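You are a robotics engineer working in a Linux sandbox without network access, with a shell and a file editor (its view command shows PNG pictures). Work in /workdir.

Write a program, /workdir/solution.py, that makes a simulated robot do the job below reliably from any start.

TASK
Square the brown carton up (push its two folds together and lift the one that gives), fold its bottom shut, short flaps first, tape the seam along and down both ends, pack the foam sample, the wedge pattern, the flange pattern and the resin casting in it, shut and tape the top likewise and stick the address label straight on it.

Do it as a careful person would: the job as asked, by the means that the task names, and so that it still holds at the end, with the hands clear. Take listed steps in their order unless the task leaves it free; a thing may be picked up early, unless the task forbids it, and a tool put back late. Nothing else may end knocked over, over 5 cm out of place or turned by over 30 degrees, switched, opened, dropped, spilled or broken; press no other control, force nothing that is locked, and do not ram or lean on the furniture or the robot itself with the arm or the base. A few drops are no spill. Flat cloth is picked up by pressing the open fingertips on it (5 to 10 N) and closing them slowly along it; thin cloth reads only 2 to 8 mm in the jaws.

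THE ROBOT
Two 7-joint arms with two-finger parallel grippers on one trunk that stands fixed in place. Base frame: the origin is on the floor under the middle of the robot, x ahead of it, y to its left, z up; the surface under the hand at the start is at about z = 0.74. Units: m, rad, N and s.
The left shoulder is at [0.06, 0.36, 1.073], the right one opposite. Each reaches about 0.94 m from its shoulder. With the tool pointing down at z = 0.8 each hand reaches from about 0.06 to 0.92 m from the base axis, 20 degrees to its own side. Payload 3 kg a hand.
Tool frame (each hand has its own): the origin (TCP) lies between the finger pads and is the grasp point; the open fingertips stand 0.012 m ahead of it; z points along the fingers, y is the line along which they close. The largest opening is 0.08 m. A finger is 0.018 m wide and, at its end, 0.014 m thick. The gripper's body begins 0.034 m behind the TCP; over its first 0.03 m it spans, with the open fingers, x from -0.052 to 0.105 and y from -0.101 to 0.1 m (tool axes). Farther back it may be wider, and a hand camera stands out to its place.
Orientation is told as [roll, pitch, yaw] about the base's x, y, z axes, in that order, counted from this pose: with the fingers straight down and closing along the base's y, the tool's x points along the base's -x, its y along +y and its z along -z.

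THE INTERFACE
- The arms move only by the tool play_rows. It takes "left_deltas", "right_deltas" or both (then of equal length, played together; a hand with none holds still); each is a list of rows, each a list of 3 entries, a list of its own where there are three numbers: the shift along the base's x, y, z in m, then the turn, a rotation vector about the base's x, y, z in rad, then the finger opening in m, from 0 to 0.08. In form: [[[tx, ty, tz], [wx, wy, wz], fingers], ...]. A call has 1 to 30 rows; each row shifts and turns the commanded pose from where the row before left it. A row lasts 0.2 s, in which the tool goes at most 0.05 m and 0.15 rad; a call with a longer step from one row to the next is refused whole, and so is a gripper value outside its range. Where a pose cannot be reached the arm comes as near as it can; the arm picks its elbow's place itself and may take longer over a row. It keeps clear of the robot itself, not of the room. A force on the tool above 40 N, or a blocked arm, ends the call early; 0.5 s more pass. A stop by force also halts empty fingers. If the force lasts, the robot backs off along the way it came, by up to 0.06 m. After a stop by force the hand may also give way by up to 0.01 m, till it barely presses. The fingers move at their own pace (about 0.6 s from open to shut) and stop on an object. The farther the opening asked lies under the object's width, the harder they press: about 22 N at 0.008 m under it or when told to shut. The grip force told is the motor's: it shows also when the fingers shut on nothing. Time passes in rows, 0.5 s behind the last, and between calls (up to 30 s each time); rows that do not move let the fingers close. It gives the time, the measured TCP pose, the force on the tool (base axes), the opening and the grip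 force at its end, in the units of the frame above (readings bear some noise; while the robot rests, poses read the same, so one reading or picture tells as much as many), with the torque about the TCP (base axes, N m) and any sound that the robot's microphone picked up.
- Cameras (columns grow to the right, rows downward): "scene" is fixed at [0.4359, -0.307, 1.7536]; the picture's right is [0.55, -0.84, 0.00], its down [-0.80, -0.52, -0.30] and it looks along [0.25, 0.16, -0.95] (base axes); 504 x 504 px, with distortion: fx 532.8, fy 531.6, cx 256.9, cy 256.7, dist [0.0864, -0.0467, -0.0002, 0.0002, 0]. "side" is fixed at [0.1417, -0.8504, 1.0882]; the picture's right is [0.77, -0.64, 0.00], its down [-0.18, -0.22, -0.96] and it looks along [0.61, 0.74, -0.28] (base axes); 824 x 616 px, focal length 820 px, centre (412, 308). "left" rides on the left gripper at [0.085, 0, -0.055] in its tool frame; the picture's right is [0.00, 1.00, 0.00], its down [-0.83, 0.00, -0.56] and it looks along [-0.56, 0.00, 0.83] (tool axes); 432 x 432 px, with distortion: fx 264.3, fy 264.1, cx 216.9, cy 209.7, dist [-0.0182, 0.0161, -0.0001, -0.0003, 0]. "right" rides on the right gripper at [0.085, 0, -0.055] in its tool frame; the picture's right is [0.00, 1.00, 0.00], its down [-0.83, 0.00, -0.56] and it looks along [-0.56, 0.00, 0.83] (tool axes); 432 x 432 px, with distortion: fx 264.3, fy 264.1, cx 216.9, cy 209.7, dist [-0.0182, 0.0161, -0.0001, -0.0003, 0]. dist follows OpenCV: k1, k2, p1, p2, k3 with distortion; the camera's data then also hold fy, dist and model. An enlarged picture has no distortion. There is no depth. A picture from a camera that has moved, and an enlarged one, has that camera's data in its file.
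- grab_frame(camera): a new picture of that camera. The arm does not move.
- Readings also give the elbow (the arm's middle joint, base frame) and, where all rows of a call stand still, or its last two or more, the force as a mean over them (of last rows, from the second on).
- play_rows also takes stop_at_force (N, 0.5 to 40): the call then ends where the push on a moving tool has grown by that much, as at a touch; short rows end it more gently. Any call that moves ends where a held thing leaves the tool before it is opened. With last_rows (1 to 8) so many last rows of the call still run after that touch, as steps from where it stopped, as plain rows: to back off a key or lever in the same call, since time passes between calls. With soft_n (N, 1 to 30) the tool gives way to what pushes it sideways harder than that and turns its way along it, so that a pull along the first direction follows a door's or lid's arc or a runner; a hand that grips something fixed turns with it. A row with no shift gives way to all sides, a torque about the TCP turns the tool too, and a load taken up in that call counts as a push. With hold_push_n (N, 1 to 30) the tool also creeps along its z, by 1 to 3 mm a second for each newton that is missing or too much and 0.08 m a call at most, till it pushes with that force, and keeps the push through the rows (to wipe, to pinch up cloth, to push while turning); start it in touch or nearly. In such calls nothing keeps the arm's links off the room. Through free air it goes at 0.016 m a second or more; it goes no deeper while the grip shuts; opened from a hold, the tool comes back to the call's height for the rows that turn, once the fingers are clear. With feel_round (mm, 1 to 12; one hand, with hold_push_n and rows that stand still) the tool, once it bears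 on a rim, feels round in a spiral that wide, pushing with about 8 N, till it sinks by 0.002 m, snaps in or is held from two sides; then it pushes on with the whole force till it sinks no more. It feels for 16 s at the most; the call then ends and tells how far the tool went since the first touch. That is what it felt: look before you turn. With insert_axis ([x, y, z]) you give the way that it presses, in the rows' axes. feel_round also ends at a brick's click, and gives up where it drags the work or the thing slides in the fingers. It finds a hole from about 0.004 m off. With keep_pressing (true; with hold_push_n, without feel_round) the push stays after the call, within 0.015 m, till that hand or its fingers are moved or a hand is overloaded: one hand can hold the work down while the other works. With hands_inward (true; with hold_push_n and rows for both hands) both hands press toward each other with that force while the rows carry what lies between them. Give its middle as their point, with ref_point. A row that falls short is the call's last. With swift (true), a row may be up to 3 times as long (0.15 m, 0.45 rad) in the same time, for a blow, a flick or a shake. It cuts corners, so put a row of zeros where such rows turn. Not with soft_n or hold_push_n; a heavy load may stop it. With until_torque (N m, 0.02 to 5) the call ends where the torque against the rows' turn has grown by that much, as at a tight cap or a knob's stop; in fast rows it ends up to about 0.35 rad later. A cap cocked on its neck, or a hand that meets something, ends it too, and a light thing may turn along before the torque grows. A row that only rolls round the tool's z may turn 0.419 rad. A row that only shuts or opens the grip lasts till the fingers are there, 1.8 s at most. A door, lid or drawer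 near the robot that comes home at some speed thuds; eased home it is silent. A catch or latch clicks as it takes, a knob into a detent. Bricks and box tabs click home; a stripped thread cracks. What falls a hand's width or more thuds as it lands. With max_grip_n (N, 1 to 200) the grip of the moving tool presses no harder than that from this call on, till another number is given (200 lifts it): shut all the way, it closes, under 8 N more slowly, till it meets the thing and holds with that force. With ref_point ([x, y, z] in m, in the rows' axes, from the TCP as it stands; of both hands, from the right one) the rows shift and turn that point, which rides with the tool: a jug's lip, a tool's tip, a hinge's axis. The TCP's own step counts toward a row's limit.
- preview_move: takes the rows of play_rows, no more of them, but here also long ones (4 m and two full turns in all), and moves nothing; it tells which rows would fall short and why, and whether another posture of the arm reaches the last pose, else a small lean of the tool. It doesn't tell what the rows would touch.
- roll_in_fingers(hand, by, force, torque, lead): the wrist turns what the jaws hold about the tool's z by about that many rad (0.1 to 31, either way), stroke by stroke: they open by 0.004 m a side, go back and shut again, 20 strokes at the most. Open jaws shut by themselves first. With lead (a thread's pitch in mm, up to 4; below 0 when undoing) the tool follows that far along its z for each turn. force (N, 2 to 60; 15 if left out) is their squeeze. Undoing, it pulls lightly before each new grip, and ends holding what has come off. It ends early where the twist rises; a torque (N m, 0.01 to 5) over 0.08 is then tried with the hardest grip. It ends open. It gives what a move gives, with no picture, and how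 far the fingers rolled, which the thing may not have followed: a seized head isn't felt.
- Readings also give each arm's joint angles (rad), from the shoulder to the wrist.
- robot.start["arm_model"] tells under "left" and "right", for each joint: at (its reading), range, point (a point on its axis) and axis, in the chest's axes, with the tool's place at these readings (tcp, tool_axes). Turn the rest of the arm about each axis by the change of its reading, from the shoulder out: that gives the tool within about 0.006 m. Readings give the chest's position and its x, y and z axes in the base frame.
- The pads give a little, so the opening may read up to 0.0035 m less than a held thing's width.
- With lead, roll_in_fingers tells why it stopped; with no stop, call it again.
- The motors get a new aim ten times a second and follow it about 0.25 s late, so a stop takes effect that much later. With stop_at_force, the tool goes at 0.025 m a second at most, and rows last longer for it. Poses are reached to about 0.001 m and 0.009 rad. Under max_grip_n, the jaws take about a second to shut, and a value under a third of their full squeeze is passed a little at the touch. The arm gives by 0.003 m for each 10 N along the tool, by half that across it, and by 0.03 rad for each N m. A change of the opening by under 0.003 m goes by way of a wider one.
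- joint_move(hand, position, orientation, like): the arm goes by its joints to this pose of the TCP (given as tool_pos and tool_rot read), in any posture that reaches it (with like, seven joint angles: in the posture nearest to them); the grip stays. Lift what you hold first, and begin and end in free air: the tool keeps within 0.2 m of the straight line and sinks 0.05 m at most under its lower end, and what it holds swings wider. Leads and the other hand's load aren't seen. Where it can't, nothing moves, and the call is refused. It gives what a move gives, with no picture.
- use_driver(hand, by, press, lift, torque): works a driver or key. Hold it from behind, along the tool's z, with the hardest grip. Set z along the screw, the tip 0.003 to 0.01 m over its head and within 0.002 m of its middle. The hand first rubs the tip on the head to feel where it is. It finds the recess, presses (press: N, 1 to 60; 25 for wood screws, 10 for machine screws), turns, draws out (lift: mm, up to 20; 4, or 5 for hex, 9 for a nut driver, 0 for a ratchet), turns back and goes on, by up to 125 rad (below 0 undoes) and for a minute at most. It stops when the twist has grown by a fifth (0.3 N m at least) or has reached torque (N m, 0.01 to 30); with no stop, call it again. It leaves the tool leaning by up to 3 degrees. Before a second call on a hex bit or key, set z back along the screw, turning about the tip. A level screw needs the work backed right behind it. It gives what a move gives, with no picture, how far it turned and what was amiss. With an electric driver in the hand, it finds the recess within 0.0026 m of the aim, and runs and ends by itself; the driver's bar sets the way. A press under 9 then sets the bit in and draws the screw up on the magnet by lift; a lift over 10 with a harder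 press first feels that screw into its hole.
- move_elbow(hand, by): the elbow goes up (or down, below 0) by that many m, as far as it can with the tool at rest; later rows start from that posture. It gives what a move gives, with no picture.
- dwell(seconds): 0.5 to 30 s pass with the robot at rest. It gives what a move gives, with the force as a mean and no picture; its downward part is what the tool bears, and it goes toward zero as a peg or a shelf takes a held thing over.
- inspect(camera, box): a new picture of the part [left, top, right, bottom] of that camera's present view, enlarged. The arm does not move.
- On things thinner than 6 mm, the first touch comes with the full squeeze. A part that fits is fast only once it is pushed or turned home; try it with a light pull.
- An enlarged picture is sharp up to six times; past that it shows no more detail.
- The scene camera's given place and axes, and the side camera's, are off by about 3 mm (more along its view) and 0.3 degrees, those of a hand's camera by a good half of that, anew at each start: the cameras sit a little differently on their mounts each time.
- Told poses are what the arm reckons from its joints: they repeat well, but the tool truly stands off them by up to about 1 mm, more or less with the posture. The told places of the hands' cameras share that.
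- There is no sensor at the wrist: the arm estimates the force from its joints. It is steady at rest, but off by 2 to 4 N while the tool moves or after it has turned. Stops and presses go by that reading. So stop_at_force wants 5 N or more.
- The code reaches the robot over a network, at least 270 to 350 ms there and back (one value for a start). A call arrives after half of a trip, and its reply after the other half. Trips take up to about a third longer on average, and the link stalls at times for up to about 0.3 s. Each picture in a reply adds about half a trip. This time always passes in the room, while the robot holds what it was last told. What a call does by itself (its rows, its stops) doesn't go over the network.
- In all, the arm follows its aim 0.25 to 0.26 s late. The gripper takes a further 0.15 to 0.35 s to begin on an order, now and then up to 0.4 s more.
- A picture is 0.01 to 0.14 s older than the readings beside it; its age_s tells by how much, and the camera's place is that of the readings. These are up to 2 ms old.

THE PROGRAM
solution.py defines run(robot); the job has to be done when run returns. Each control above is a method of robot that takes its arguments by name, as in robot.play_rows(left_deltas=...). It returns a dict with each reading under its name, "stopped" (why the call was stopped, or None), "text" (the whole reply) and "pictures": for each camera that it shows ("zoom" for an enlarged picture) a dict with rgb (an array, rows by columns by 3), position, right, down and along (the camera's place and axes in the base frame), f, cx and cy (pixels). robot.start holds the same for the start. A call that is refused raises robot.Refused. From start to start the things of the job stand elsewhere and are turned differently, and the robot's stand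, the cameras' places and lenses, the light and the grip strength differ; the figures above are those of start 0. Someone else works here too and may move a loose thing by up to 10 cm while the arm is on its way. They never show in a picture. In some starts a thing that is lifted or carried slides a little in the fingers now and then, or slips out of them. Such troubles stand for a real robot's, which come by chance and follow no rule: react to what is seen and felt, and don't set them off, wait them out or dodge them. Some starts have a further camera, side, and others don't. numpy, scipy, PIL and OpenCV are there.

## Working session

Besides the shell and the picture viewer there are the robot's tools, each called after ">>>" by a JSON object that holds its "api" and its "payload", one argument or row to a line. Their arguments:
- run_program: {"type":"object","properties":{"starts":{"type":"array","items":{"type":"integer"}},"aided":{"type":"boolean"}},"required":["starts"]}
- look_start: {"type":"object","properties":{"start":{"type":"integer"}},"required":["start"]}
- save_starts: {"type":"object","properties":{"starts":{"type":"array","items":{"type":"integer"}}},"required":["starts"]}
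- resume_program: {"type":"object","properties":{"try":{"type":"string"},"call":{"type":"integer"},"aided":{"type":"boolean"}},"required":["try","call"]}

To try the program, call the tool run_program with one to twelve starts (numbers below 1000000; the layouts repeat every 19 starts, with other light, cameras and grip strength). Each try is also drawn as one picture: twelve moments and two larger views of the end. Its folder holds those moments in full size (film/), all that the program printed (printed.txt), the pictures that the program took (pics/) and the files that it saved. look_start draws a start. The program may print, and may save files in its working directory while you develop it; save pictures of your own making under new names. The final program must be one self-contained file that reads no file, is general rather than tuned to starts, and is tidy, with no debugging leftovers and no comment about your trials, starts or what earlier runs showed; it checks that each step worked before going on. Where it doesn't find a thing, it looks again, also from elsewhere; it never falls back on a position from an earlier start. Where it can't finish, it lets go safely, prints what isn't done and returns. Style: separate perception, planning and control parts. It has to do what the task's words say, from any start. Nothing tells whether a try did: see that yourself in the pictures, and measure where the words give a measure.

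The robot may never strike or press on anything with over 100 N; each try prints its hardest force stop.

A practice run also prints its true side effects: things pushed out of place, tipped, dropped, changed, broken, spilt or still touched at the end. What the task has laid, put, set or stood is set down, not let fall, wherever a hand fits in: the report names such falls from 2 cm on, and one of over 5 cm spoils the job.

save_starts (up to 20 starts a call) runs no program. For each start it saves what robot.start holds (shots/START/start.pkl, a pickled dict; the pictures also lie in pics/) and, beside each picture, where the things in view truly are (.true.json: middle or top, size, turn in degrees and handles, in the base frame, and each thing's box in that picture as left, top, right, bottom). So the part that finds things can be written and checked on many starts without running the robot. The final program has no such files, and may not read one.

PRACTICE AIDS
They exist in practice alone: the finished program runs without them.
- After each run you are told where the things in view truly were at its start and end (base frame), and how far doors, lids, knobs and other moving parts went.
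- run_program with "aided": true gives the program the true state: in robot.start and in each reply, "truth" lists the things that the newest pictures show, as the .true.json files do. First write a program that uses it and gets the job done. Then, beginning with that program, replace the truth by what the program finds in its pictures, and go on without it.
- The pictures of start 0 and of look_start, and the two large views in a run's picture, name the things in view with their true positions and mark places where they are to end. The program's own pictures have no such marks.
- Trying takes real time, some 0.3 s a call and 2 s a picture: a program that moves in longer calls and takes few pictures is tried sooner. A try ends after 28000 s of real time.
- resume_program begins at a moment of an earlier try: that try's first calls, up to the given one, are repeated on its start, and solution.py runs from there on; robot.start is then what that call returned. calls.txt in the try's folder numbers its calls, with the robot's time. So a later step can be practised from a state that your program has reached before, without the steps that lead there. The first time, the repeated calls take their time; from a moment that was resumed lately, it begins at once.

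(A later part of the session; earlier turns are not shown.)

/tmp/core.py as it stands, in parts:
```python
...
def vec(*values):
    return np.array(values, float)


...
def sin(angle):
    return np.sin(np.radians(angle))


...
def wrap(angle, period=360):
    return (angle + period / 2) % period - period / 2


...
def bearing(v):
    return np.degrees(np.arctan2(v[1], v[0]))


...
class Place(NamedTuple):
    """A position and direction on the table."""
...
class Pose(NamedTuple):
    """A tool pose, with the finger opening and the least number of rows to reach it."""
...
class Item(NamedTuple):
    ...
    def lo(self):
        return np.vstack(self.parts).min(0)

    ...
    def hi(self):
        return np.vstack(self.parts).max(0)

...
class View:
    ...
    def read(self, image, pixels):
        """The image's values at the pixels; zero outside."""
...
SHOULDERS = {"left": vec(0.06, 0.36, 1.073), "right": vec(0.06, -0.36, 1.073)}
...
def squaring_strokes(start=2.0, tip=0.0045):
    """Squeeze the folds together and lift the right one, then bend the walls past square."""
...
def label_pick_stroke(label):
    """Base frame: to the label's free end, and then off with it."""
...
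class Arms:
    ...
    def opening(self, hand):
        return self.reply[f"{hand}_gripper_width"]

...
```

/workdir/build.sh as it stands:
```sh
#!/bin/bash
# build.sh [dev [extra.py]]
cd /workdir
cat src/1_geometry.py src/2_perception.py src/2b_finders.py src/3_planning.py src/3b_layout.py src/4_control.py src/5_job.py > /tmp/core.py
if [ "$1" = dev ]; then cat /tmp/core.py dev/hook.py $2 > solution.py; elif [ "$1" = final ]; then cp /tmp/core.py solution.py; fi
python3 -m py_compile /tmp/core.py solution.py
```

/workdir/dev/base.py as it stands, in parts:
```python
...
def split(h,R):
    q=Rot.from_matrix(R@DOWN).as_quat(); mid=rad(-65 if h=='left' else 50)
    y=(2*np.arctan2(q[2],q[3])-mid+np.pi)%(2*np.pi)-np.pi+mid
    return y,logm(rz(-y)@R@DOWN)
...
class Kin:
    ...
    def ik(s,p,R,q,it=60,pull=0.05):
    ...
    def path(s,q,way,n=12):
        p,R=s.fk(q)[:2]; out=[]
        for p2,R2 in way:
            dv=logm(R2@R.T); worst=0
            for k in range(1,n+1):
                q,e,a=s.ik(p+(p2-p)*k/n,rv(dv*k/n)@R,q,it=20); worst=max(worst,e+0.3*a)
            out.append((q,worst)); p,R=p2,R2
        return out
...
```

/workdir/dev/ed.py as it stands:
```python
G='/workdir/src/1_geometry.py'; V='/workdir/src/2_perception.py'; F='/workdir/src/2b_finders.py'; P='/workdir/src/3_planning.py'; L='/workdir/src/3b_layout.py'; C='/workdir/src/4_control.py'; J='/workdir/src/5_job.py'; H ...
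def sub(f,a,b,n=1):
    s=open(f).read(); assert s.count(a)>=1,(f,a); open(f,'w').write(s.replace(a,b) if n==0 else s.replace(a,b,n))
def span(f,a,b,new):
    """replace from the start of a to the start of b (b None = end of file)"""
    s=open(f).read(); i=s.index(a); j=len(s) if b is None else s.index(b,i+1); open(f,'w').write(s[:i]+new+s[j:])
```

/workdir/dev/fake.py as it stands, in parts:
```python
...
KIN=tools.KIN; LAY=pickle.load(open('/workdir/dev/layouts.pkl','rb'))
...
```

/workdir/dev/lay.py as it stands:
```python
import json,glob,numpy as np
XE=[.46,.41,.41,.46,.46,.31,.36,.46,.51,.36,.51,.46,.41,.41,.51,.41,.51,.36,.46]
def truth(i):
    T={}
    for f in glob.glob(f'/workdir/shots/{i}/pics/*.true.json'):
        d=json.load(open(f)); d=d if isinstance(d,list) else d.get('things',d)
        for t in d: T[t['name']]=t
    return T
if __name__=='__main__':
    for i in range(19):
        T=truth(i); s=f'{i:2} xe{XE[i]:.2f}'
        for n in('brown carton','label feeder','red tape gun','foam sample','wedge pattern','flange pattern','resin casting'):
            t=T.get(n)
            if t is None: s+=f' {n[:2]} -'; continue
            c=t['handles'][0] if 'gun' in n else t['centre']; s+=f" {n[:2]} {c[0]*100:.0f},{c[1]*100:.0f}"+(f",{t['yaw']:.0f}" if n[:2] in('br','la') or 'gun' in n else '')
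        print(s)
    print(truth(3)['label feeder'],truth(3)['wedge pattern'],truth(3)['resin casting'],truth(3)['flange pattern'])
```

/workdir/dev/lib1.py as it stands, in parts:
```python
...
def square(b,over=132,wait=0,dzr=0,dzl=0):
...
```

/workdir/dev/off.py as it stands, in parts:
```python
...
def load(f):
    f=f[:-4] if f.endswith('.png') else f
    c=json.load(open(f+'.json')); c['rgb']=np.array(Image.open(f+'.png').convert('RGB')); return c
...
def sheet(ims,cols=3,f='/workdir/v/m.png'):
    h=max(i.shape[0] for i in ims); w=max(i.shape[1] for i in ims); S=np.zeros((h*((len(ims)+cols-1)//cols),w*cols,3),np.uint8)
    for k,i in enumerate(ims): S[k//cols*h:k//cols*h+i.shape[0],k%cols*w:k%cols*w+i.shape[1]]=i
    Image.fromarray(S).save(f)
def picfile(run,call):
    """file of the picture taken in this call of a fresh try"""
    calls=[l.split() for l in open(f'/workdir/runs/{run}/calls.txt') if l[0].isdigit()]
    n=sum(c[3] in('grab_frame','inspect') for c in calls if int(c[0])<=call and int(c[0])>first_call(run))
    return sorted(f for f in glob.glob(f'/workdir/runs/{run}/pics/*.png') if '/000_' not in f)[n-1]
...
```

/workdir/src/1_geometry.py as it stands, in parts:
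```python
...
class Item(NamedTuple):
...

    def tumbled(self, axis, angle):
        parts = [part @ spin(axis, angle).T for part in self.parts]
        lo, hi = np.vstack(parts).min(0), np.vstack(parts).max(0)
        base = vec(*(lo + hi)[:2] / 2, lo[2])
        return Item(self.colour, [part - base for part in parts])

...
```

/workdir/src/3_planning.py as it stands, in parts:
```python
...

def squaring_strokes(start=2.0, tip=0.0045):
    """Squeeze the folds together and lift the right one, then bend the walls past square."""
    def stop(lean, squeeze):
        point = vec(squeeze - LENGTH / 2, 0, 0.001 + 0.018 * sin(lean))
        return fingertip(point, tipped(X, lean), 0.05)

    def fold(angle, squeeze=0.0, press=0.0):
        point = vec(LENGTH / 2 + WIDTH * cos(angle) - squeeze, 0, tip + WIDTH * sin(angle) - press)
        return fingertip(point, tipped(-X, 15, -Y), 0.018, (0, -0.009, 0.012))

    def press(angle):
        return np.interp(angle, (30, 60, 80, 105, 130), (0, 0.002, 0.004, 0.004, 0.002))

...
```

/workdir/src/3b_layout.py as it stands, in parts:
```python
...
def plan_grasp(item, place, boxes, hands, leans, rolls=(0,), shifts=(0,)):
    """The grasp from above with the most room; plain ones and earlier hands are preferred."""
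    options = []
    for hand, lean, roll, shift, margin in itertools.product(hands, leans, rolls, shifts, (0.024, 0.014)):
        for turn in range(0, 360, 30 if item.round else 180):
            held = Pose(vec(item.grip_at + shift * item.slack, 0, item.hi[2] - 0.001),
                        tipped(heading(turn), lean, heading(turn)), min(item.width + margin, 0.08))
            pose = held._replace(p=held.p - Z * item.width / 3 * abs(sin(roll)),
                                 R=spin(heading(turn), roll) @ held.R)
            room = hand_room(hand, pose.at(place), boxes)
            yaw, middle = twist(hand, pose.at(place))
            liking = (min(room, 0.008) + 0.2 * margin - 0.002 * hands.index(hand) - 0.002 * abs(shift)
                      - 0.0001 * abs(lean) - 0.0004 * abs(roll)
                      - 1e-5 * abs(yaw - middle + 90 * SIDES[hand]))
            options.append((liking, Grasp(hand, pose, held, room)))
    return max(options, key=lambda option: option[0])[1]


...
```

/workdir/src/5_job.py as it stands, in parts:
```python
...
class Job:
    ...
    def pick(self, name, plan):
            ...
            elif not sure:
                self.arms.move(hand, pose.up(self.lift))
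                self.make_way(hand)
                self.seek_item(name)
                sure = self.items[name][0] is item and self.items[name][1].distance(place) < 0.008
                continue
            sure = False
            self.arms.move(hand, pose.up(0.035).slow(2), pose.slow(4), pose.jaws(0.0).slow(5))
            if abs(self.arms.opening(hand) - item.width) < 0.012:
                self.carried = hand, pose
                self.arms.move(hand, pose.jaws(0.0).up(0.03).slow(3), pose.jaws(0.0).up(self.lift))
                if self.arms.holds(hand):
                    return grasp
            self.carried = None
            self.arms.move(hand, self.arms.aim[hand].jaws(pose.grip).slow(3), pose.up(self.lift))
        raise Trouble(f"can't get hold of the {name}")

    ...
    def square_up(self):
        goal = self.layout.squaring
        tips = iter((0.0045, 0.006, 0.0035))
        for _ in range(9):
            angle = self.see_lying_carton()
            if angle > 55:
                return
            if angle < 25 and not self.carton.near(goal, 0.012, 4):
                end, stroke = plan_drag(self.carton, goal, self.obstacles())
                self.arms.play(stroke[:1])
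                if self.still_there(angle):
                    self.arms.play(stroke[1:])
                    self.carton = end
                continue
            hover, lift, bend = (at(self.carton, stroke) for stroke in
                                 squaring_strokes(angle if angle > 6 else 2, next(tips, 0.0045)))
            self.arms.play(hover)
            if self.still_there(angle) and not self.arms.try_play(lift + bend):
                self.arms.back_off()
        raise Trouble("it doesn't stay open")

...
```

```bash
cd /workdir; python3 - <<'E'
import sys; sys.path.insert(0,'dev')
from lay import *
for i in range(19):
    T=truth(i); print(i,[(n[:2],T[n].get('tilt'),T[n]['size']) for n in ('flange pattern',) if n in T], [(n[:2],T[n].get('tilt')) for n in('foam sample','wedge pattern','resin casting') if n in T])
E
python3 - <<'E'
exec(open('/workdir/dev/off.py').read())
fs=[picfile('047_start14',c) for c in (17,8)]+[picfile('047_start18',c) for c in (24,36,37,46)]
sheet([load(f)['rgb'] for f in fs],3)
E
sed -n 47,75p runs/047_start18/log.txt | cut -c1-220
```

```text
0 [('fl', 0, [0.054, 0.054, 0.03])] [('fo', 0), ('we', 0), ('re', 0)]
1 [('fl', 0, [0.054, 0.054, 0.03])] [('fo', 0), ('we', 0), ('re', 0)]
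2 [('fl', 0, [0.054, 0.054, 0.03])] [('fo', 0), ('we', 0), ('re', 0)]
3 [('fl', 0, [0.054, 0.054, 0.03])] [('fo', 0), ('we', 0), ('re', 0)]
4 [('fl', 0, [0.054, 0.054, 0.03])] [('fo', 0), ('we', 0), ('re', 0)]
5 [('fl', 0, [0.054, 0.054, 0.03])] [('fo', 0), ('we', 0), ('re', 0)]
6 [('fl', 0, [0.054, 0.054, 0.03])] [('fo', 0), ('we', 0), ('re', 0)]
7 [('fl', 0, [0.054, 0.054, 0.03])] [('fo', 0), ('we', 0), ('re', 0)]
8 [('fl', 0, [0.054, 0.054, 0.03])] [('fo', 0), ('we', 0), ('re', 0)]
9 [('fl', 0, [0.054, 0.054, 0.03])] [('fo', 0), ('we', 0), ('re', 0)]
10 [('fl', 0, [0.054, 0.054, 0.03])] [('fo', 0), ('we', 0), ('re', 0)]
11 [('fl', 0, [0.054, 0.054, 0.03])] [('fo', 0), ('we', 0), ('re', 0)]
12 [('fl', 0, [0.054, 0.054, 0.03])] [('fo', 0), ('we', 0), ('re', 0)]
13 [('fl', 0, [0.054, 0.054, 0.03])] [('fo', 0), ('we', 0), ('re', 0)]
14 [('fl', 0, [0.054, 0.054, 0.03])] [('fo', 0), ('we', 0), ('re', 0)]
15 [('fl', 0, [0.054, 0.054, 0.03])] [('fo', 0), ('we', 0), ('re', 0)]
16 [('fl', 0, [0.054, 0.054, 0.03])] [('fo', 0), ('we', 0), ('re', 0)]
17 [('fl', 0, [0.054, 0.054, 0.03])] [('fo', 0), ('we', 0), ('re', 0)]
18 [('fl', 0, [0.054, 0.054, 0.03])] [('fo', 0), ('we', 0), ('re', 0)]
[48 116]   square_up 7  l610,110,884 F0,-1,-0 w50 q0.4,0.4,0.1,2.0,0.1,0.7,-1.4 r553,-276,959 F-1,-1,-0 w18 q-0.1,0.0,0.2,2.4,0.4,0.7,-0.0
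[51 120]   square_up 30  l616,106,767 F-2,-0,0 w50 q0.4,0.7,0.0,2.0,0.1,0.4,-1.4 r554,-270,828 F-1,0,-2 w18 q-0.1,0.3,0.3,2.4,0.5,0.4,-0.2 STOP stopped in row 13 (left hand): the force on the tool passed its limit at 40 
[52 122]   square_up/back_off 4  l616,106,797 F-1,0,-1 w50 q0.4,0.6,0.0,2.0,0.1,0.5,-1.4
[53 124]   square_up/back_off 4  r554,-271,857 F2,-0,-2 w18 q-0.1,0.2,0.3,2.4,0.5,0.5,-0.1
[54 127]   square_up/back_off 12  l616,106,1069 F0,-1,-2 w50 q0.4,0.2,0.1,1.9,0.1,1.0,-1.3
[55 130]   square_up/back_off 12  r554,-271,1070 F1,0,-2 w18 q-0.1,-0.2,0.2,2.3,0.4,1.0,0.1
[56 133]   square_up/see_lying_carton/see_carton/travel 8  l495,148,1070 F-0,0,-2 w80 q0.4,-0.2,0.1,2.4,0.1,0.9,-0.7 r451,-153,1071 F0,-3,3 w80 q0.1,-0.4,0.3,2.5,0.2,0.9,-0.4
[58 133] SEE square_up/see_lying_carton 591,-20,-98.6 stage 0 [25.] score 0.93 d-0.3,1.2,0.4 h0 a26 None cpu0.1
[59 136]   square_up 7  l610,109,884 F-1,0,-1 w50 q0.4,0.4,0.0,2.0,0.1,0.7,-1.4 r552,-278,957 F1,2,-1 w18 q-0.1,0.0,0.2,2.4,0.4,0.7,-0.0
[62 144]   square_up 30  l619,170,798 F-1,-0,-0 w50 q-0.2,0.6,0.4,2.1,0.4,0.5,-1.9 r576,-123,918 F-0,-0,4 w18 q0.1,0.2,0.3,2.2,0.3,0.6,0.3
[63 152]   square_up 30  l629,237,896 F1,2,-1 w50 q-0.3,0.4,0.4,2.1,0.4,0.8,-1.9 r562,-214,925 F0,1,-2 w18 q0.0,0.1,0.2,2.4,0.4,0.6,0.1
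[64 153]   square_up 1  l629,238,896 F1,0,-1 w50 q-0.3,0.4,0.4,2.1,0.4,0.8,-1.9 r560,-223,932 F1,1,-1 w18 q0.0,0.1,0.2,2.4,0.4,0.6,0.1
[65 155]   square_up/see_lying_carton/see_carton/travel 9  l496,149,1071 F-0,-0,-2 w80 q-0.2,-0.3,0.6,2.3,0.3,1.0,-0.8 r451,-152,1072 F2,-4,5 w80 q0.1,-0.4,0.3,2.5,0.2,0.9,-0.4
[67 155] SEE square_up/see_lying_carton 591,-19,-99.5 stage 0 [66.] score 0.96 d-0.5,4.1,0.5 h0 a67 None cpu0.1
[67 155] STEP 3 stand the carton bottom up
[68 158]   stand_up/see_carton/travel 3  l499,150,1132 F-1,-1,-1 w80 q-0.2,-0.3,0.6,2.2,0.3,1.1,-0.8 r449,-150,1131 F2,-5,3 w80 q0.1,-0.4,0.3,2.4,0.2,1.1,-0.4
[70 158] SEE stand_up 592,-18,-99.5 stage 1 [66.] score 0.98 d0.2,4.7,0.5 h0 a67 None cpu0.1
[71 168]   stand_up/carry 30  l590,42,849 F1,9,0 w50 q0.2,0.5,0.2,2.1,2.0,0.7,-3.6 r548,-212,851 F-1,-14,9 w50 q-1.7,-0.9,1.9,2.6,2.5,1.4,-3.3
[72 175]   stand_up/carry 30  l593,-76,900 F-0,1,-3 w50 q0.4,0.8,0.1,1.4,1.0,1.4,-1.3 r542,-407,901 F3,-3,4 w50 q-2.5,-1.1,1.9,1.8,1.3,2.2,-2.1
[73 177]   stand_up/carry 4  l596,-56,1022 F0,0,-0 w50 q0.3,0.6,0.1,1.4,1.0,1.5,-1.2 r539,-426,1021 F2,-4,6 w50 q-2.5,-1.0,1.7,1.8,1.2,2.4,-2.0
[74 180]   stand_up/see_carton/travel 9  l461,-72,1131 F-0,0,-2 w80 q0.7,0.0,0.1,1.9,0.0,1.1,-0.3 r416,-370,1132 F1,-3,3 w80 q-1.6,-1.5,0.8,2.5,1.0,2.0,-1.8
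[75 183] JM stand_up/see_carton/travel/reposture right 414,-371,1131 [-0.  -0.7 -0.   2.6  0.1  1.2 -0.8] None
[77 183] SEE stand_up 554,-237,-98.3 stage 0 [88.] score 0.92 d1.7,2.1,0.7 h129 a88 [-0.  0.  0.  0.] cpu0.2
[78 192]   stand_up/carry 30  l611,-16,884 F4,8,-1 w50 q0.4,0.6,0.1,1.8,1.1,0.9,-2.2 r541,-263,884 F-1,-14,7 w50 q0.6,0.2,-0.6,2.4,1.5,0.9,-2.5
[79 196]   stand_up/carry 15  l635,60,1009 F2,0,-2 w50 q0.3,0.4,0.0,1.8,0.9,1.2,-2.1 r524,-300,1009 F0,-5,6 w50 q0.5,-0.2,-0.6,2.5,1.0,0.9,-2.1
[80 198]   stand_up/see_carton/travel 9  l511,59,1131 F-0,-1,-2 w80 q0.4,-0.1,0.1,2.1,0.1,1.1,-0.7 r421,-231,1130 F0,-2,3 w80 q0.1,-0.6,0.2,2.5,0.2,1.1,-0.4
[82 198] SEE stand_up 580,-118,-106.5 stage 0 [88.] score 0.93 d1.2,1.8,0.5 h129 a89 [-0.  0.  0.  0.] cpu0.1
[82 198] STEP 4 fold the bottom shut
[83 201]   fold_flaps/see_flaps/see_carton/travel 2  l509,61,1180 F0,-0,-1 w80 q0.4,-0.1,0.1,1.9,0.1,1.2,-0.7 r424,-229,1181 F1,-4,3 w80 q0.1,-0.6,0.2,2.4,0.2,1.3,-0.4
```

View /workdir/v/m.png

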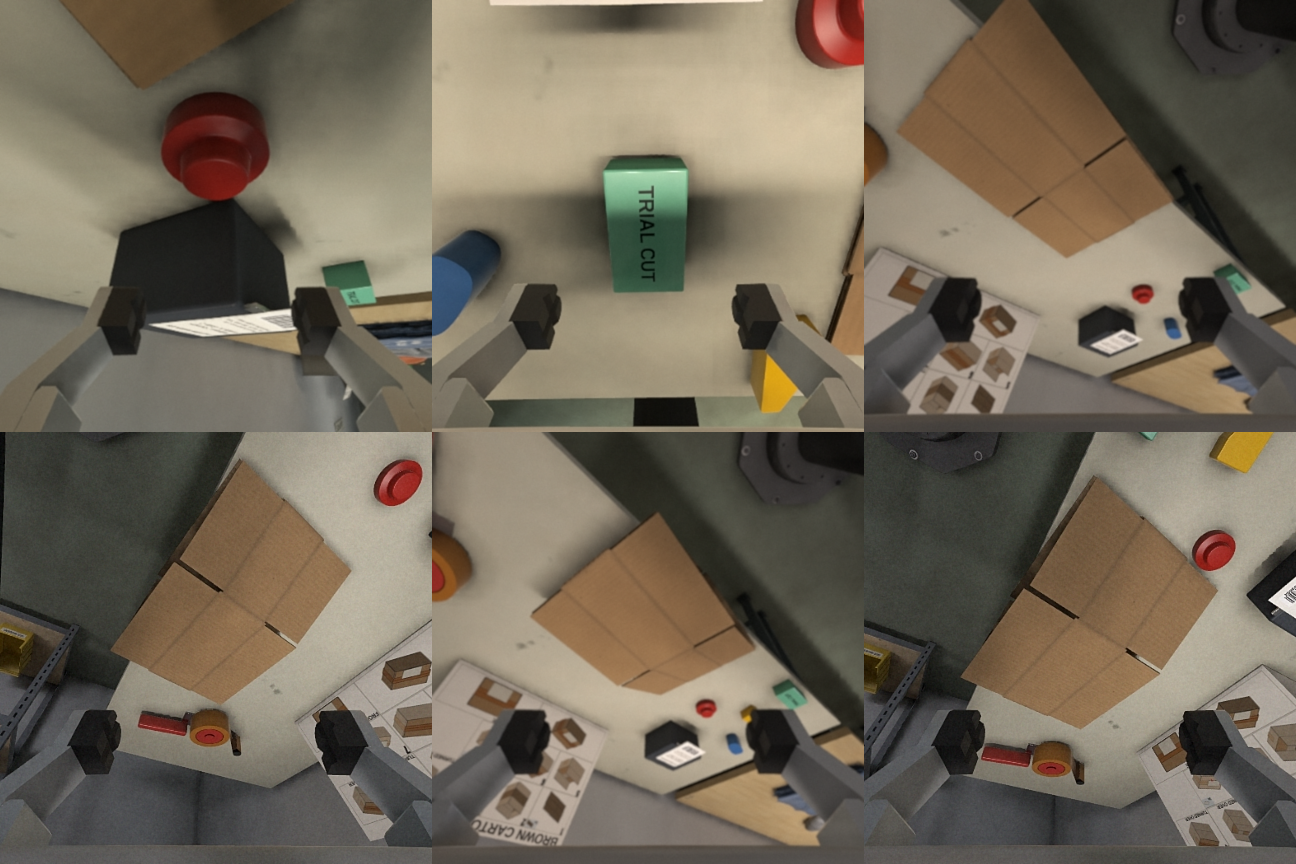

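```bash
cd /workdir; for d in runs/04[3-7]*; do echo "$(basename $d): $(grep -E '  square_up 30|SEE square_up' $d/log.txt | sed -E 's/.*SEE.* ([0-9]+,-?[0-9]+,-?[0-9.]+) stage 0 (\[[0-9.]+\]).*/<\1 \2>/; s/.* r([0-9]+,-?[0-9]+,[0-9]+) (F[-0-9,]+) w18.*/\2/; /square_up/d' | tr '\n' ' ' | cut -c1-200)"; done | awk 'NF>2' | tail -28
```

```text
043_start0: <701,-265,-73.2 [3.]> <570,-258,-99.0 [2.]> <571,-253,-98.8 [63.]> 
043_start1: <707,-134,-147.9 [3.]> <517,-195,-99.3 [3.]> F-3,2,3 <518,-188,-99.6 [64.]> 
043_start3: <651,-215,-90.2 [4.]> <606,-240,-92.0 [4.]> F-2,-1,3 <611,-236,-91.7 [65.]> 
043_start8: <736,-176,-103.0 [4.]> <619,-238,-91.5 [3.]> F1,-0,8 <619,-234,-91.4 [65.]> 
044_start1: <707,-134,-147.8 [3.]> <512,-210,-99.0 [3.]> F3,3,3 <513,-202,-98.9 [64.]> 
044_start12: <563,-317,25.9 [3.]> <465,-305,-11.3 [2.]> <522,-259,-51.5 [2.]> <574,-241,-92.1 [3.]> F-2,-4,4 F-1,-0,6 <576,-233,-92.0 [63.]> 
044_start3: <651,-215,-90.1 [4.]> <606,-240,-92.0 [4.]> F-2,-0,5 <611,-237,-91.9 [65.]> 
044_start5: <485,-348,-87.9 [3.]> <530,-272,-92.0 [2.]> <529,-265,-92.1 [64.]> 
045_start10: <692,-221,-98.7 [4.]> <614,-239,-91.6 [3.]> F-2,-1,1 F-2,3,4 <615,-235,-91.9 [63.]> 
045_start13: <688,-290,-70.2 [3.]> <688,-290,-70.2 [3.]> <688,-290,-70.2 [3.]> <688,-290,-70.3 [3.]> 
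045_start2: <573,-267,-74.2 [2.]> <532,-242,-91.6 [2.]> <531,-235,-91.4 [64.]> 
045_start4: <643,-191,-87.7 [3.]> <606,-239,-92.2 [3.]> F0,1,3 <606,-233,-91.9 [64.]> 
045_start5: <485,-348,-87.9 [2.]> <559,-271,-91.6 [2.]> <559,-264,-91.9 [64.]> 
045_start6: <550,-253,-63.5 [3.]> <503,-243,-90.1 [4.]> F0,-5,2 F-1,1,4 <504,-240,-91.1 [64.]> 
045_start9: <620,-256,-109.5 [2.]> <532,-240,-92.1 [2.]> F-1,-3,1 F-2,-1,5 <531,-235,-92.5 [64.]> 
046_start10: <692,-221,-98.7 [4.]> <612,-240,-91.6 [3.]> F-6,-4,-1 F-5,1,-2 <614,-149,-91.4 [24.]> <611,-238,-91.9 [3.]> F-3,-4,-2 F-4,1,-4 <614,-164,-91.5 [24.]> <611,-239,-91.9 [3.]> F-8,-3,0 F-5,-0,4 <611,-235,
046_start13: <688,-290,-70.2 [3.]> <577,-271,-91.5 [3.]> F2,-0,6 <578,-266,-91.1 [65.]> 
046_start15: <588,-273,-74.0 [3.]> <606,-228,-98.3 [4.]> F-1,-1,4 F-0,4,7 <607,-225,-98.6 [64.]> 
046_start4: <643,-191,-87.7 [3.]> <606,-240,-92.3 [3.]> F-1,1,2 <605,-233,-92.3 [64.]> 
046_start5: <485,-348,-87.9 [3.]> <558,-272,-91.9 [2.]> F1,-5,3 F1,2,4 <558,-265,-92.2 [63.]> 
046_start6: <550,-253,-63.5 [3.]> <503,-243,-90.5 [3.]> <503,-239,-90.4 [64.]> 
047_start13: <688,-290,-70.2 [3.]> <582,-273,-92.4 [3.]> <583,-267,-92.2 [65.]> 
047_start17: <511,-211,-76.2 [3.]> <545,-240,-91.7 [3.]> F1,-5,2 F1,-2,6 <545,-235,-91.9 [64.]> 
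047_start18: <722,-175,-86.6 [3.]> <563,-210,-98.5 [2.]> F2,-3,-0 F2,2,0 <580,-105,-98.8 [25.]> F2,2,-1 F1,1,-2 <591,-20,-98.4 [26.]> F-1,0,-2 <591,-20,-98.6 [25.]> F-0,-0,4 F0,1,-2 <591,-19,-99.5 [66.]> 
047_start2: <573,-266,-74.3 [2.]> <530,-241,-91.6 [2.]> F2,-4,2 F2,-1,4 <531,-237,-91.8 [64.]> 
047_start5: <485,-348,-88.0 [3.]> <558,-272,-91.7 [2.]> F-0,2,4 <557,-264,-92.0 [63.]> 
047_start6: <550,-252,-63.5 [3.]> <502,-242,-91.8 [3.]> F0,-3,1 F-1,2,4 <503,-239,-92.1 [65.]> 
047_start9: <620,-256,-109.5 [2.]> <532,-241,-92.3 [2.]> F-1,-5,1 F-2,-1,4 <531,-239,-92.6 [65.]> 
```

```bash
cd /workdir; cat > /tmp/e.py <<'E'
exec(open('/workdir/dev/ed.py').read())
sub(P,'def squaring_strokes(start=2.0, tip=0.0045):','def squaring_strokes(start=2.0, tip=0.0045, firm=0.0065):')
sub(P,'''"""Squeeze the folds together and lift the right one, then bend the walls past square."""''','''"""Squeeze the folds together and lift the right one, then bend the walls past square.

    The right fingers bear down on their fold by firm, so that the carton does not slide.
    """''')
sub(P,'(0, 0.002, 0.004, 0.004, 0.002))','(0, firm / 2, firm, firm, firm / 2))')
sub(J,'tips = iter((0.0045, 0.006, 0.0035))','ways = itertools.cycle(((0.0045, 0.0065), (0.006, 0.01), (0.0035, 0.008)))')
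sub(J,'if angle < 25 and not','if angle < 35 and not')
sub(J,'next(tips, 0.0045)','*next(ways)')
sub(L,'''            pose = held._replace(p=held.p - Z * item.width / 3 * abs(sin(roll)),''','''            pose = held._replace(p=held.p - Z * item.width / 3 * abs(sin(roll)),''')
sub(L,'''held = Pose(vec(item.grip_at + shift * item.slack, 0, item.hi[2] - 0.001),''','''held = Pose(vec(item.grip_at + shift * item.slack, 0, item.grip_height(lean)),''')
sub(G,'''    def tumbled(self''','''    def grip_height(self, lean):
        """Fingers that lean stay above a foot that is wider than the part they hold."""
        return self.hi[2] - 0.001 + bool(self.grip_width) * (0.001 + 0.009 * abs(sin(lean)))

    def fits(self, opening):
        return self.width - 0.012 < opening < self.hi[1] - self.lo[1] + 0.012

    def tumbled(self''')
sub(J,'if abs(self.arms.opening(hand) - item.width) < 0.012:','if item.fits(self.arms.opening(hand)):')
E
python3 /tmp/e.py; ./build.sh; sed -n 1,70p dev/fake.py; grep -h "stick_label/take_label" runs/04[4-7]*/log.txt | cut -c1-150 | head -20
```

```text
"""kinematic dry run: perception stubbed with the expected values"""
exec(open('/workdir/dev/off.py').read())
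import tools, inspect
KIN=tools.KIN; LAY=pickle.load(open('/workdir/dev/layouts.pkl','rb'))
class Fake:
    class Refused(Exception): pass
    def __init__(s,i):
        st=tools.start(i); s.q={h:np.array(st[h+'_joint angles']) for h in HANDS}; s.t=0; s.notes={}; s.calls=0
        s.cmd={h:KIN[h].fk(s.q[h])[:2] for h in HANDS}; s.w={h:0.08 for h in HANDS}; s.hold={h:0 for h in HANDS}; s.start=s.reply(); s.poses=[]
    def reply(s,text=''):
        r={'stopped':None,'text':text+'heard: rip\n','time':s.t}
        for h in HANDS:
            p,R=s.cmd[h]; r[h+'_tool_pos']=p; r[h+'_tool_rot']=Rotation.from_matrix(R@DOWN).as_euler('xyz'); r[h+'_gripper_width']=max(s.w[h],s.hold[h]); r[h+'_joint angles']=s.q[h]; r[h+'_ft_force']=np.zeros(3); r[h+'_grip_force']=22
        return r
    def where(s):
        f=sys._getframe(); n=[]
        while f:
            if isinstance(f.f_locals.get('self'),Job): n.append(f.f_code.co_name)
            f=f.f_back
        return '/'.join(x for x in n[::-1] if x not in('run','attempt','<lambda>'))
    def play_rows(s,**kw):
        s.calls+=1; w=s.where()
        for h in HANDS:
            rows=kw.get(h+'_deltas')
            if not rows: continue
            n=len(rows); assert n<=30
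            for k,(d,r,g) in enumerate(rows):
                assert np.linalg.norm(d)<=0.05 and np.linalg.norm(r)<=0.15 and 0<=g<=0.08,(w,d,r,g)
                p,R=s.cmd[h]; p=p+d; R=Rotation.from_rotvec(r).as_matrix()@R; s.cmd[h]=p,R; s.w[h]=g
                if KINEMATICS:
                    s.q[h],e,a=KIN[h].ik(p,R,s.q[h],it=25)
                    if e+0.2*a>0.004:
                        key=w+' '+h[0]; s.notes[key]=max(s.notes.get(key,(0,)),(round(e+0.2*a,3),s.calls,k,str(np.round(p,2)),str(np.round(s.q[h],1))))
                s.poses.append((w,h,Pose(p,R,g)))
        s.t+=n*0.2+0.85; return s.reply()
    def move_elbow(s,**k): return s.reply()
    def joint_move(s,hand,position,orientation,like):
        p=np.array(position); R=Rotation.from_euler('xyz',orientation).as_matrix()@DOWN
        s.q[hand],e,a=KIN[hand].ik(p,R,like,it=100); s.cmd[hand]=p,R; s.t+=4; s.notes['jm']=s.notes.get('jm',0)+1
        if e+0.2*a>0.004: s.notes['JM '+s.where()+hand]=e
        return s.reply()
def dry(i,verbose=False):
    L=LAY[i]; robot=Fake(i); G=globals(); W={'angle':2,'flaps':np.zeros(4),'stage':0,'taped':False}
    class J(Job):
        def look(self,*hands): robot.t+=0.6*len(hands or HANDS); return [type('V',(),{'hide':lambda *a,**k:0})()]*len(hands or HANDS)
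        def still_there(self,angle): self.look(); W['next']=sys._getframe(1).f_locals.get('lift') is not None; return True
        def see_carton(self,height,*stages):
            self.arms.travel(carton_view_poses(self.carton,height)); self.look(); w=robot.where(); k=W[w]=W.get(w,-1)+1
            if 'square_up' in w: return 0,vec(68 if W.get('next') else 2),None
            if 'stand_up' in w: return (1,vec(68),None) if k==0 else (0,vec(90),None)
            if 'fold' in w: return 0,vec(*[stages[0][1][j] for j in(0,1,3)][k%3]),None
            if 'flare' in w: return 0,vec(*(OPEN,OPEN,FLARED)[min(k,2)]),None
            if 'turn_up' in w and 'shut' not in w: return k%2,None,None
            if 'flare' in w: return 0,vec(*(OPEN,FLARED)[k]),None
            if 'taped' in w: return 0,None,k%2
            return 0,vec(*CLOSED),None
        def pick(self,name,plan):
            for h in HANDS: robot.hold[h]=self.items[name][0].width
            if verbose: print('  pick',name,vec(*self.items[name][1]))
            g=Job.pick(self,name,plan)
            if g is None or g.room<0.004: robot.notes['grasp '+name+robot.where()]=g and round(g.room,3)
            return g
        def put_down(self,hand,pose): robot.notes['parked']=robot.notes.get('parked','')+hand[0]; Job.put_down(self,hand,pose)
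        def take_gun(self): robot.hold['right']=0.022; Job.take_gun(self)
    G.update(find_flat_carton=lambda *a:Found(Place(*L['carton']),vec(2),1),find_gun=lambda *a:Found(Place(L['gun'][0],L['gun'][1],wrap(L['gun'][2])),1,1),find_label=lambda *a:Place(*L['label']),
      find_item=lambda v,item,near=None,area=None:Found(near or Place(*L['items'][[n for n in ITEMS if ITEMS[n] is item][0]]),(),1),find_table=lambda *a:Table(*L['table'][:2],Place(0.755,-.377,-12) if i==5 else Place(XE[i]+0.46,-0.3,0)),
      handle_at=lambda *a:1,handle_seen=lambda *a:np.zeros(3),gun_seen=lambda *a:None,tape_cover=lambda v,*a:(v,.04,.04),locate=lambda v,c,s,st,near,**k:Found(near,st[0],1),packed_span=lambda *a:(0,0.03) if 'stow' in robot.poses[-40][0] else None,
      label_seen=lambda *a:label_hold(),find_stuck_label=lambda *a:vec(0,0,0))
    t0=time.process_time(); j=J(robot); j.run()
    gaps={}
[256 713]   stick_label/take_label/travel 9  l698,41,980 F1,0,-2 w30 q0.1,0.5,0.5,1.9,-1.9,0.5,0.5
[257 717] JM stick_label/take_label/travel/reposture left 698,41,980 [ 1.4  0.8 -1.   2.   0.5 -0.2 -1.2] None
[259 723]   stick_label/take_label 18  l751,39,824 F0,3,7 w4 q1.2,1.2,-0.8,1.7,0.5,-0.3,-1.0
[260 726]   stick_label/take_label 12  l650,39,978 F0,0,-2 w0 q1.6,0.8,-1.0,2.2,0.5,-0.2,-1.1
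[306 831]   stick_label/take_label 8  l659,113,980 F-3,-1,-3 w30 q0.6,0.3,-0.2,2.0,-2.4,0.2,1.0
[308 836]   stick_label/take_label 18  l718,101,827 F-3,-0,11 w4 q0.4,0.7,-0.0,1.8,-2.6,0.4,1.2
[309 840]   stick_label/take_label 12  l649,112,980 F0,-1,-3 w0 q0.5,0.3,-0.2,2.1,-2.4,0.2,1.0
[256 690]   stick_label/take_label 8  l719,27,979 F0,-1,-3 w30 q0.7,0.5,-0.3,1.8,-1.7,0.3,0.5
[258 695]   stick_label/take_label 18  l780,26,831 F3,5,14 w1 q0.6,0.9,-0.3,1.4,-1.9,0.3,0.8
[259 699]   stick_label/take_label 12  l708,26,980 F1,1,-4 w0 q0.7,0.5,-0.3,1.8,-1.7,0.3,0.5
[264 738]   stick_label/take_label 10  l672,64,981 F-1,1,1 w30 q0.5,0.5,-0.2,2.1,-0.7,-0.6,-1.1
[266 741]   stick_label/take_label 18  l685,53,895 F0,0,2 w30 q-0.2,0.8,0.7,2.1,0.0,-0.6,-2.2 SHORT left row 4: joint 6 at its end (1 is at the should
[276 761]   stick_label/take_label 10  l672,60,979 F-1,1,1 w30 q0.5,0.5,-0.2,2.1,-0.7,-0.6,-1.1
[278 763]   stick_label/take_label 18  l684,53,898 F-0,1,2 w30 q-0.2,0.8,0.7,2.1,0.0,-0.6,-2.1 SHORT left row 4: joint 6 at its end (1 is at the shoul
[288 782]   stick_label/take_label 10  l674,62,980 F0,1,2 w30 q0.4,0.5,-0.2,2.1,-0.7,-0.6,-1.1
[290 785]   stick_label/take_label 18  l686,51,888 F-0,1,1 w30 q-0.1,0.8,0.6,2.1,-0.0,-0.6,-2.1 SHORT left row 4: joint 6 at its end (1 is at the shou
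[291 786]   stick_label/take_label 14  l687,51,884 F-0,0,2 w30 q-0.1,0.8,0.6,2.1,-0.1,-0.6,-2.1 SHORT left row 1: joint 6 at its end (1 is at the shou
[301 805]   stick_label/take_label 11  l672,62,980 F1,1,1 w30 q0.5,0.5,-0.2,2.1,-0.7,-0.6,-1.1
[303 808]   stick_label/take_label 18  l685,52,899 F-0,-1,2 w30 q-0.2,0.8,0.7,2.1,0.0,-0.6,-2.2 SHORT left row 4: joint 6 at its end (1 is at the shou
[286 764]   stick_label/take_label 8  l689,143,981 F-1,0,2 w30 q0.6,0.3,-0.3,2.0,-2.1,0.2,0.8
```

```bash
cd /workdir; grep -n "class\|def " dev/tools.py | head -30; sed -n '/class Kin/,/^KIN/p' dev/tools.py | head -50; cat > /tmp/t2.py <<'E'
exec(open('/workdir/dev/fake.py').read().split('class Fake')[0])
K=KIN['left']
for i in range(19):
    lab=Place(*LAY[i]['label']); there,away=label_pick_stroke(lab)
    az=bearing(lab.origin-SHOULDERS['left']); out=[]
    for like in ([0.5,0.4,-0.2,2.0,-2.3,0.3,1.0],[1.0,0.8,-0.8,2.0,-1.6,0.3,0.5],[0.3,0.4,0.0,2.0,0,-0.3,-1.6],[-0.2,0.6,0.8,2.0,2.0,0.3,-3.4]):
        q=np.array(like,float); worst=0; qs=[]
        for pose,_ in there[:4]+away:
            q,e,a=K.ik(pose.p,pose.R,q,it=80); worst=max(worst,e+0.2*a); qs.append(q)
        qs=np.array(qs); out.append('%.3f q3 %.1f q5 %.1f..%.1f q6 %.1f'%(worst,qs[3,2],qs[:,4].min(),qs[:,4].max(),qs[:,5].min()))
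    print(i,'%.0f r%.2f'%(wrap(lab.yaw-az),np.linalg.norm((lab.origin-SHOULDERS['left'])[:2])),' | '.join(out))
E
python3 /tmp/t2.py
```

```text
5:def load(f):
11:def ortho(c,o,ex,ey,xr,yr,res,grid=0.01):
26:def save(im,f='v/m.png'): Image.fromarray(im).save('/workdir/'+f)
28:def start(i): return pickle.load(open(f'/workdir/shots/{i}/start.pkl','rb'))
30:def chk(h,way,q=None):
35:def swivel(h,q):
38:def iksw(h,p,R,sw,q,it=60):
0 46 r0.82 0.000 q3 -0.2 q5 -1.4..-1.3 q6 0.7 | 0.000 q3 -0.6 q5 -1.1..-1.0 q6 0.5 | 0.000 q3 -1.2 q5 0.7..0.8 q6 0.4 | 0.274 q3 -1.2 q5 0.5..2.2 q6 0.3
1 18 r0.73 0.000 q3 -0.1 q5 -2.5..-2.2 q6 0.3 | 0.000 q3 -0.4 q5 -2.5..-2.2 q6 0.2 | 0.016 q3 -0.9 q5 -0.0..0.8 q6 -0.6 | 0.000 q3 -1.1 q5 2.3..2.8 q6 0.0
2 59 r0.77 0.000 q3 -0.1 q5 -1.3..-1.2 q6 0.9 | 0.000 q3 -0.6 q5 -0.9..-0.9 q6 0.7 | 0.203 q3 -1.2 q5 0.3..1.0 q6 -0.6 | 0.330 q3 -0.5 q5 2.2..2.5 q6 0.3
3 23 r0.81 0.000 q3 -0.2 q5 -2.1..-1.8 q6 0.3 | 0.000 q3 -0.6 q5 -2.1..-1.7 q6 0.1 | 0.000 q3 -0.5 q5 0.9..1.1 q6 -0.4 | 0.000 q3 -0.8 q5 2.2..2.6 q6 -0.3
4 23 r0.84 0.000 q3 -0.2 q5 -2.0..-1.7 q6 0.3 | 0.000 q3 -0.6 q5 -1.9..-1.5 q6 0.1 | 0.000 q3 -0.7 q5 1.0..1.1 q6 -0.3 | 0.000 q3 -0.5 q5 2.1..2.5 q6 -0.4
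5 31 r0.69 0.000 q3 -0.2 q5 -2.1..-1.8 q6 0.6 | 0.000 q3 -0.7 q5 -2.0..-1.7 q6 0.3 | 0.000 q3 -1.1 q5 1.7..2.1 q6 -0.4 | 0.000 q3 -1.0 q5 2.2..2.5 q6 -0.3
6 8 r0.78 0.000 q3 0.1 q5 -2.7..-2.5 q6 0.1 | 0.000 q3 -0.0 q5 -2.8..-2.5 q6 0.1 | 0.032 q3 -0.5 q5 -0.0..0.4 q6 -0.5 | 0.000 q3 -1.0 q5 2.4..2.8 q6 0.2
7 4 r0.83 0.000 q3 0.2 q5 -2.8..-2.5 q6 0.0 | 0.000 q3 0.1 q5 -2.8..-2.5 q6 0.0 | 0.008 q3 -0.3 q5 -0.0..0.2 q6 -0.6 | 0.000 q3 -0.9 q5 2.3..2.7 q6 0.1
8 -4 r0.88 0.000 q3 0.4 q5 -2.8..-2.5 q6 -0.1 | 0.000 q3 0.3 q5 -2.8..-2.5 q6 -0.1 | 0.000 q3 0.1 q5 -0.1..-0.1 q6 -0.5 | 0.000 q3 -0.8 q5 2.1..2.5 q6 0.2
9 26 r0.72 0.000 q3 -0.1 q5 -2.2..-1.9 q6 0.5 | 0.000 q3 -0.6 q5 -2.2..-1.8 q6 0.3 | 0.000 q3 -0.6 q5 0.8..1.2 q6 -0.5 | 0.211 q3 -0.3 q5 2.0..2.0 q6 0.3
10 15 r0.87 0.000 q3 -0.2 q5 -2.2..-1.8 q6 0.1 | 0.000 q3 -0.4 q5 -2.2..-1.8 q6 -0.1 | 0.000 q3 -0.4 q5 0.6..0.7 q6 -0.4 | 0.000 q3 -0.4 q5 2.0..2.4 q6 -0.2
11 38 r0.87 0.000 q3 -0.2 q5 -1.5..-1.3 q6 0.5 | 0.000 q3 -0.5 q5 -1.1..-1.0 q6 0.3 | 0.000 q3 -1.2 q5 0.8..0.9 q6 0.3 | 0.201 q3 -1.3 q5 0.8..2.8 q6 0.3
12 52 r0.78 0.000 q3 -0.2 q5 -1.3..-1.2 q6 0.8 | 0.000 q3 -0.6 q5 -1.0..-1.0 q6 0.5 | 0.000 q3 -1.2 q5 0.6..0.7 q6 0.4 | 0.298 q3 -0.5 q5 2.2..2.5 q6 0.3
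13 -10 r0.79 0.000 q3 0.9 q5 -2.8..-2.5 q6 0.0 | 0.000 q3 0.9 q5 -2.9..-2.5 q6 0.0 | 0.031 q3 0.6 q5 -0.4..0.0 q6 -0.6 | 0.000 q3 -0.9 q5 2.2..2.6 q6 0.5
14 22 r0.86 0.000 q3 -0.2 q5 -2.0..-1.7 q6 0.3 | 0.000 q3 -0.7 q5 -1.9..-1.5 q6 0.0 | 0.000 q3 -0.7 q5 0.9..1.0 q6 -0.3 | 0.001 q3 -0.1 q5 1.4..2.4 q6 -0.5
15 11 r0.76 0.000 q3 -0.0 q5 -2.7..-2.4 q6 0.2 | 0.000 q3 -0.2 q5 -2.7..-2.5 q6 0.1 | 0.028 q3 -0.7 q5 -0.0..0.5 q6 -0.5 | 0.000 q3 -1.0 q5 2.4..2.8 q6 0.1
16 44 r0.86 0.000 q3 -0.2 q5 -1.3..-1.2 q6 0.6 | 0.000 q3 -0.5 q5 -1.0..-0.9 q6 0.5 | 0.000 q3 -1.2 q5 0.6..0.7 q6 0.4 | 0.261 q3 -1.2 q5 0.6..2.0 q6 0.3
17 43 r0.74 0.000 q3 -0.2 q5 -1.6..-1.4 q6 0.6 | 0.000 q3 -0.7 q5 -1.3..-1.3 q6 0.4 | 0.000 q3 -1.1 q5 0.9..1.1 q6 0.2 | 0.243 q3 -0.8 q5 2.5..2.8 q6 -0.6
18 16 r0.78 0.000 q3 -0.1 q5 -2.5..-2.1 q6 0.2 | 0.000 q3 -0.4 q5 -2.5..-2.2 q6 0.1 | 0.000 q3 -0.6 q5 0.2..0.7 q6 -0.6 | 0.000 q3 -1.0 q5 2.3..2.8 q6 -0.0
```

```bash
cd /workdir; sed -n '/^\[88 /,/^\[133 /p' runs/047_start5/log.txt | grep -E "FIND_GUN|PLAN_|ready_gun [0-9]|TROUBLE" | cut -c1-200; sed -n '/FLIPPED/,/^\[135 /p' runs/047_start9/log.txt | grep -E "FIND_GUN|PLAN_|gun [0-9]|TROUBLE|lay_tape|MOVED" | cut -c1-180 | head -20; grep -h "FIND_GUN" runs/04[5-7]*/log.txt | grep -v "^\[6 " | awk '{print $4,$6,$7}' | sort | uniq | awk '{printf "%s%s%s  ",$1,$2,$3}'
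```

```text
[88 231] TROUBLE stopped in row 21 (right hand): the held thing left the tool; the commanded pose is now the measured one
[99 250] FIND_GUN None - None cpu0.1
[101 253] FIND_GUN None - None cpu1.0
[107 261] FIND_GUN 664,-623,126.9 d2.6,-0.8,-0.1 side -1 1.08 cpu2.6
[109 268] FIND_GUN 663,-623,126.7 d1.9,-0.7,-0.3 side -1 1.42 cpu0.1
[109 268] PLAN_GUN_SHIFT 583,-703,86.7 cpu1.4
[110 278]   tape/take_gun/ready_gun 30  r586,-657,844 F-2,1,-3 w45 q-0.7,0.5,0.2,2.0,-0.2,0.6,-1.9
[111 280]   tape/take_gun/ready_gun 3  r586,-657,934 F-1,3,-3 w45 q-0.8,0.3,0.3,2.0,-0.1,0.8,-1.9
[113 282] FIND_GUN 584,-702,86.5 d0.6,-1.1,-0.5 side -1 1.19 cpu0.1
[113 282] PLAN_GUN_FLIP 410,-480,0.0 cpu0.7
[114 290]   tape/take_gun/ready_gun 30  r580,-741,784 F-1,-4,-1 w50 q-0.5,0.7,-0.1,1.8,0.2,0.6,0.9
[115 298]   tape/take_gun/ready_gun 30  r594,-534,1022 F-1,-2,-3 w22 q-0.2,0.1,-0.1,2.1,0.0,1.0,1.3
[116 300]   tape/take_gun/ready_gun 30  r600,-430,1033 F-2,-2,1 w0 q-0.1,0.0,-0.0,2.1,0.0,1.0,1.5 STOP stopped in row 9 (right hand): the held thing left the tool; the commanded pose is now the measur
[125 318] FIND_GUN None - None cpu0.1
[127 321] FIND_GUN None - None cpu1.0
[133 328] FIND_GUN None - None cpu2.8
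[120 316] MOVED tape/take_gun/ready_gun/see_gun/travel 565,-133,-108.0 -> 572,-133,-105.0
[122 319] FIND_GUN 529,-420,118.4 d0.3,-2.4,-0.6 side 1 1.09 cpu0.2
[124 324] FIND_GUN 530,-417,119.5 d1.1,0.9,0.5 side 1 1.89 cpu0.2
[125 327]   tape/take_gun 4  r511,-384,848 F-2,-2,-1 w80 q0.0,0.2,-0.1,2.6,0.0,0.4,-2.2
[127 331]   tape/take_gun 12  r501,-367,770 F-1,-2,1 w22 q0.0,0.4,-0.0,2.6,0.0,0.2,-2.1
[129 334]   tape/take_gun 7  r502,-366,869 F-2,-2,-5 w22 q0.0,0.1,-0.0,2.6,0.0,0.5,-2.1
[130 341] MOVED tape/lay_tape 572,-133,-105.0 -> 659,-168,-66.0
[130 341]   tape/lay_tape 30  r496,-389,1070 F-3,-1,-2 w22 q0.1,-0.4,0.1,2.8,-1.9,1.0,-0.5
[131 343]   tape/lay_tape 4  r482,-375,1084 F-3,0,-0 w22 q0.1,-0.6,-0.0,3.0,-2.6,0.9,-0.1
[133 343] TROUBLE the carton has been moved
[141 363]   let_go/return_gun 22  r609,-500,959 F-4,-1,-4 w22 q-0.1,0.2,-0.2,2.1,0.0,0.8,-1.8
[142 367]   let_go/return_gun 14  r563,-679,868 F-1,-1,-4 w22 q-0.2,0.5,-0.4,2.0,0.2,0.7,-0.9
[144 370]   let_go/return_gun 6  r563,-678,786 F-2,-0,-3 w22 q-0.2,0.6,-0.3,2.0,0.4,0.5,-1.0
[146 374]   let_go/return_gun 10  r563,-677,972 F0,0,-2 w50 q-0.1,0.3,-0.4,2.0,0.2,0.9,-0.9
[159 403] FIND_GUN 507,-689,10.4 d0.8,-0.3,0.4 side 1 1.92 cpu0.2
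[160 405]   tape/take_gun 4  r544,-682,849 F0,0,0 w79 q-0.3,0.5,-0.3,2.1,0.2,0.6,-0.9
[162 410]   tape/take_gun 12  r563,-679,769 F2,0,-1 w22 q-0.3,0.7,-0.2,2.0,0.3,0.5,-1.0
[164 412]   tape/take_gun 7  r564,-679,869 F-0,-0,-5 w22 q-0.2,0.5,-0.3,2.0,0.2,0.7,-0.9
[165 420]   tape/lay_tape 30  r510,-382,1071 F-2,-1,1 w0 q0.1,-0.4,0.1,2.8,-1.9,1.0,-0.5  thud
[166 420]   tape/lay_tape 4  r510,-383,1071 F-2,-0,2 w0 q0.1,-0.4,0.1,2.8,-1.9,1.0,-0.5 STOP stopped in row 1 (right hand): the held thing left the tool; the commanded pose is now 
400,-547,-144.4cpu0.8  400,-548,-144.4cpu0.8  436,-639,76.1cpu0.1  438,-640,75.7cpu0.1  442,-562,27.3side1  444,-565,27.6side1  482,-675,10.4side1  485,-671,10.1side1  505,-690,9.6cpu0.1  505,-691,9.7cpu0.1  506,-690,10.2side1  506,-690,9.9cpu0.1  507,-689,10.4side1  507,-692,30.4side1  519,-638,-3.7side1  521,-637,-3.3side1  529,-420,118.4side1  530,-417,119.5side1  530,-661,-2.5side1  535,-733,2.4cpu0.1  535,-733,2.6side1  553,-718,9.8side1  555,-721,10.5side1  557,-681,6.6cpu0.1  557,-682,6.7cpu0.8  563,-682,38.5side1  564,-682,18.9cpu0.1  564,-682,18.9side1  567,-680,-173.2cpu0.1  584,-702,86.5side-1  605,-589,11.0side1  605,-590,10.4side1  633,-708,3.8cpu0.1  636,-706,3.8side1  637,-706,3.8cpu0.2  646,-657,20.1side1  647,-658,19.9side1  648,-658,19.7cpu0.1  649,-659,20.0cpu0.1  663,-623,126.7side-1  664,-623,126.9side-1  NoneNonecpu0.1  NoneNonecpu1.0  NoneNonecpu1.1  NoneNonecpu2.4  NoneNonecpu2.5  NoneNonecpu2.6  NoneNonecpu2.7  NoneNonecpu2.8  Nonecpu0.1  Nonecpu0.7  Nonecpu0.8  Nonecpu1.6  Nonecpu1.7  
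```

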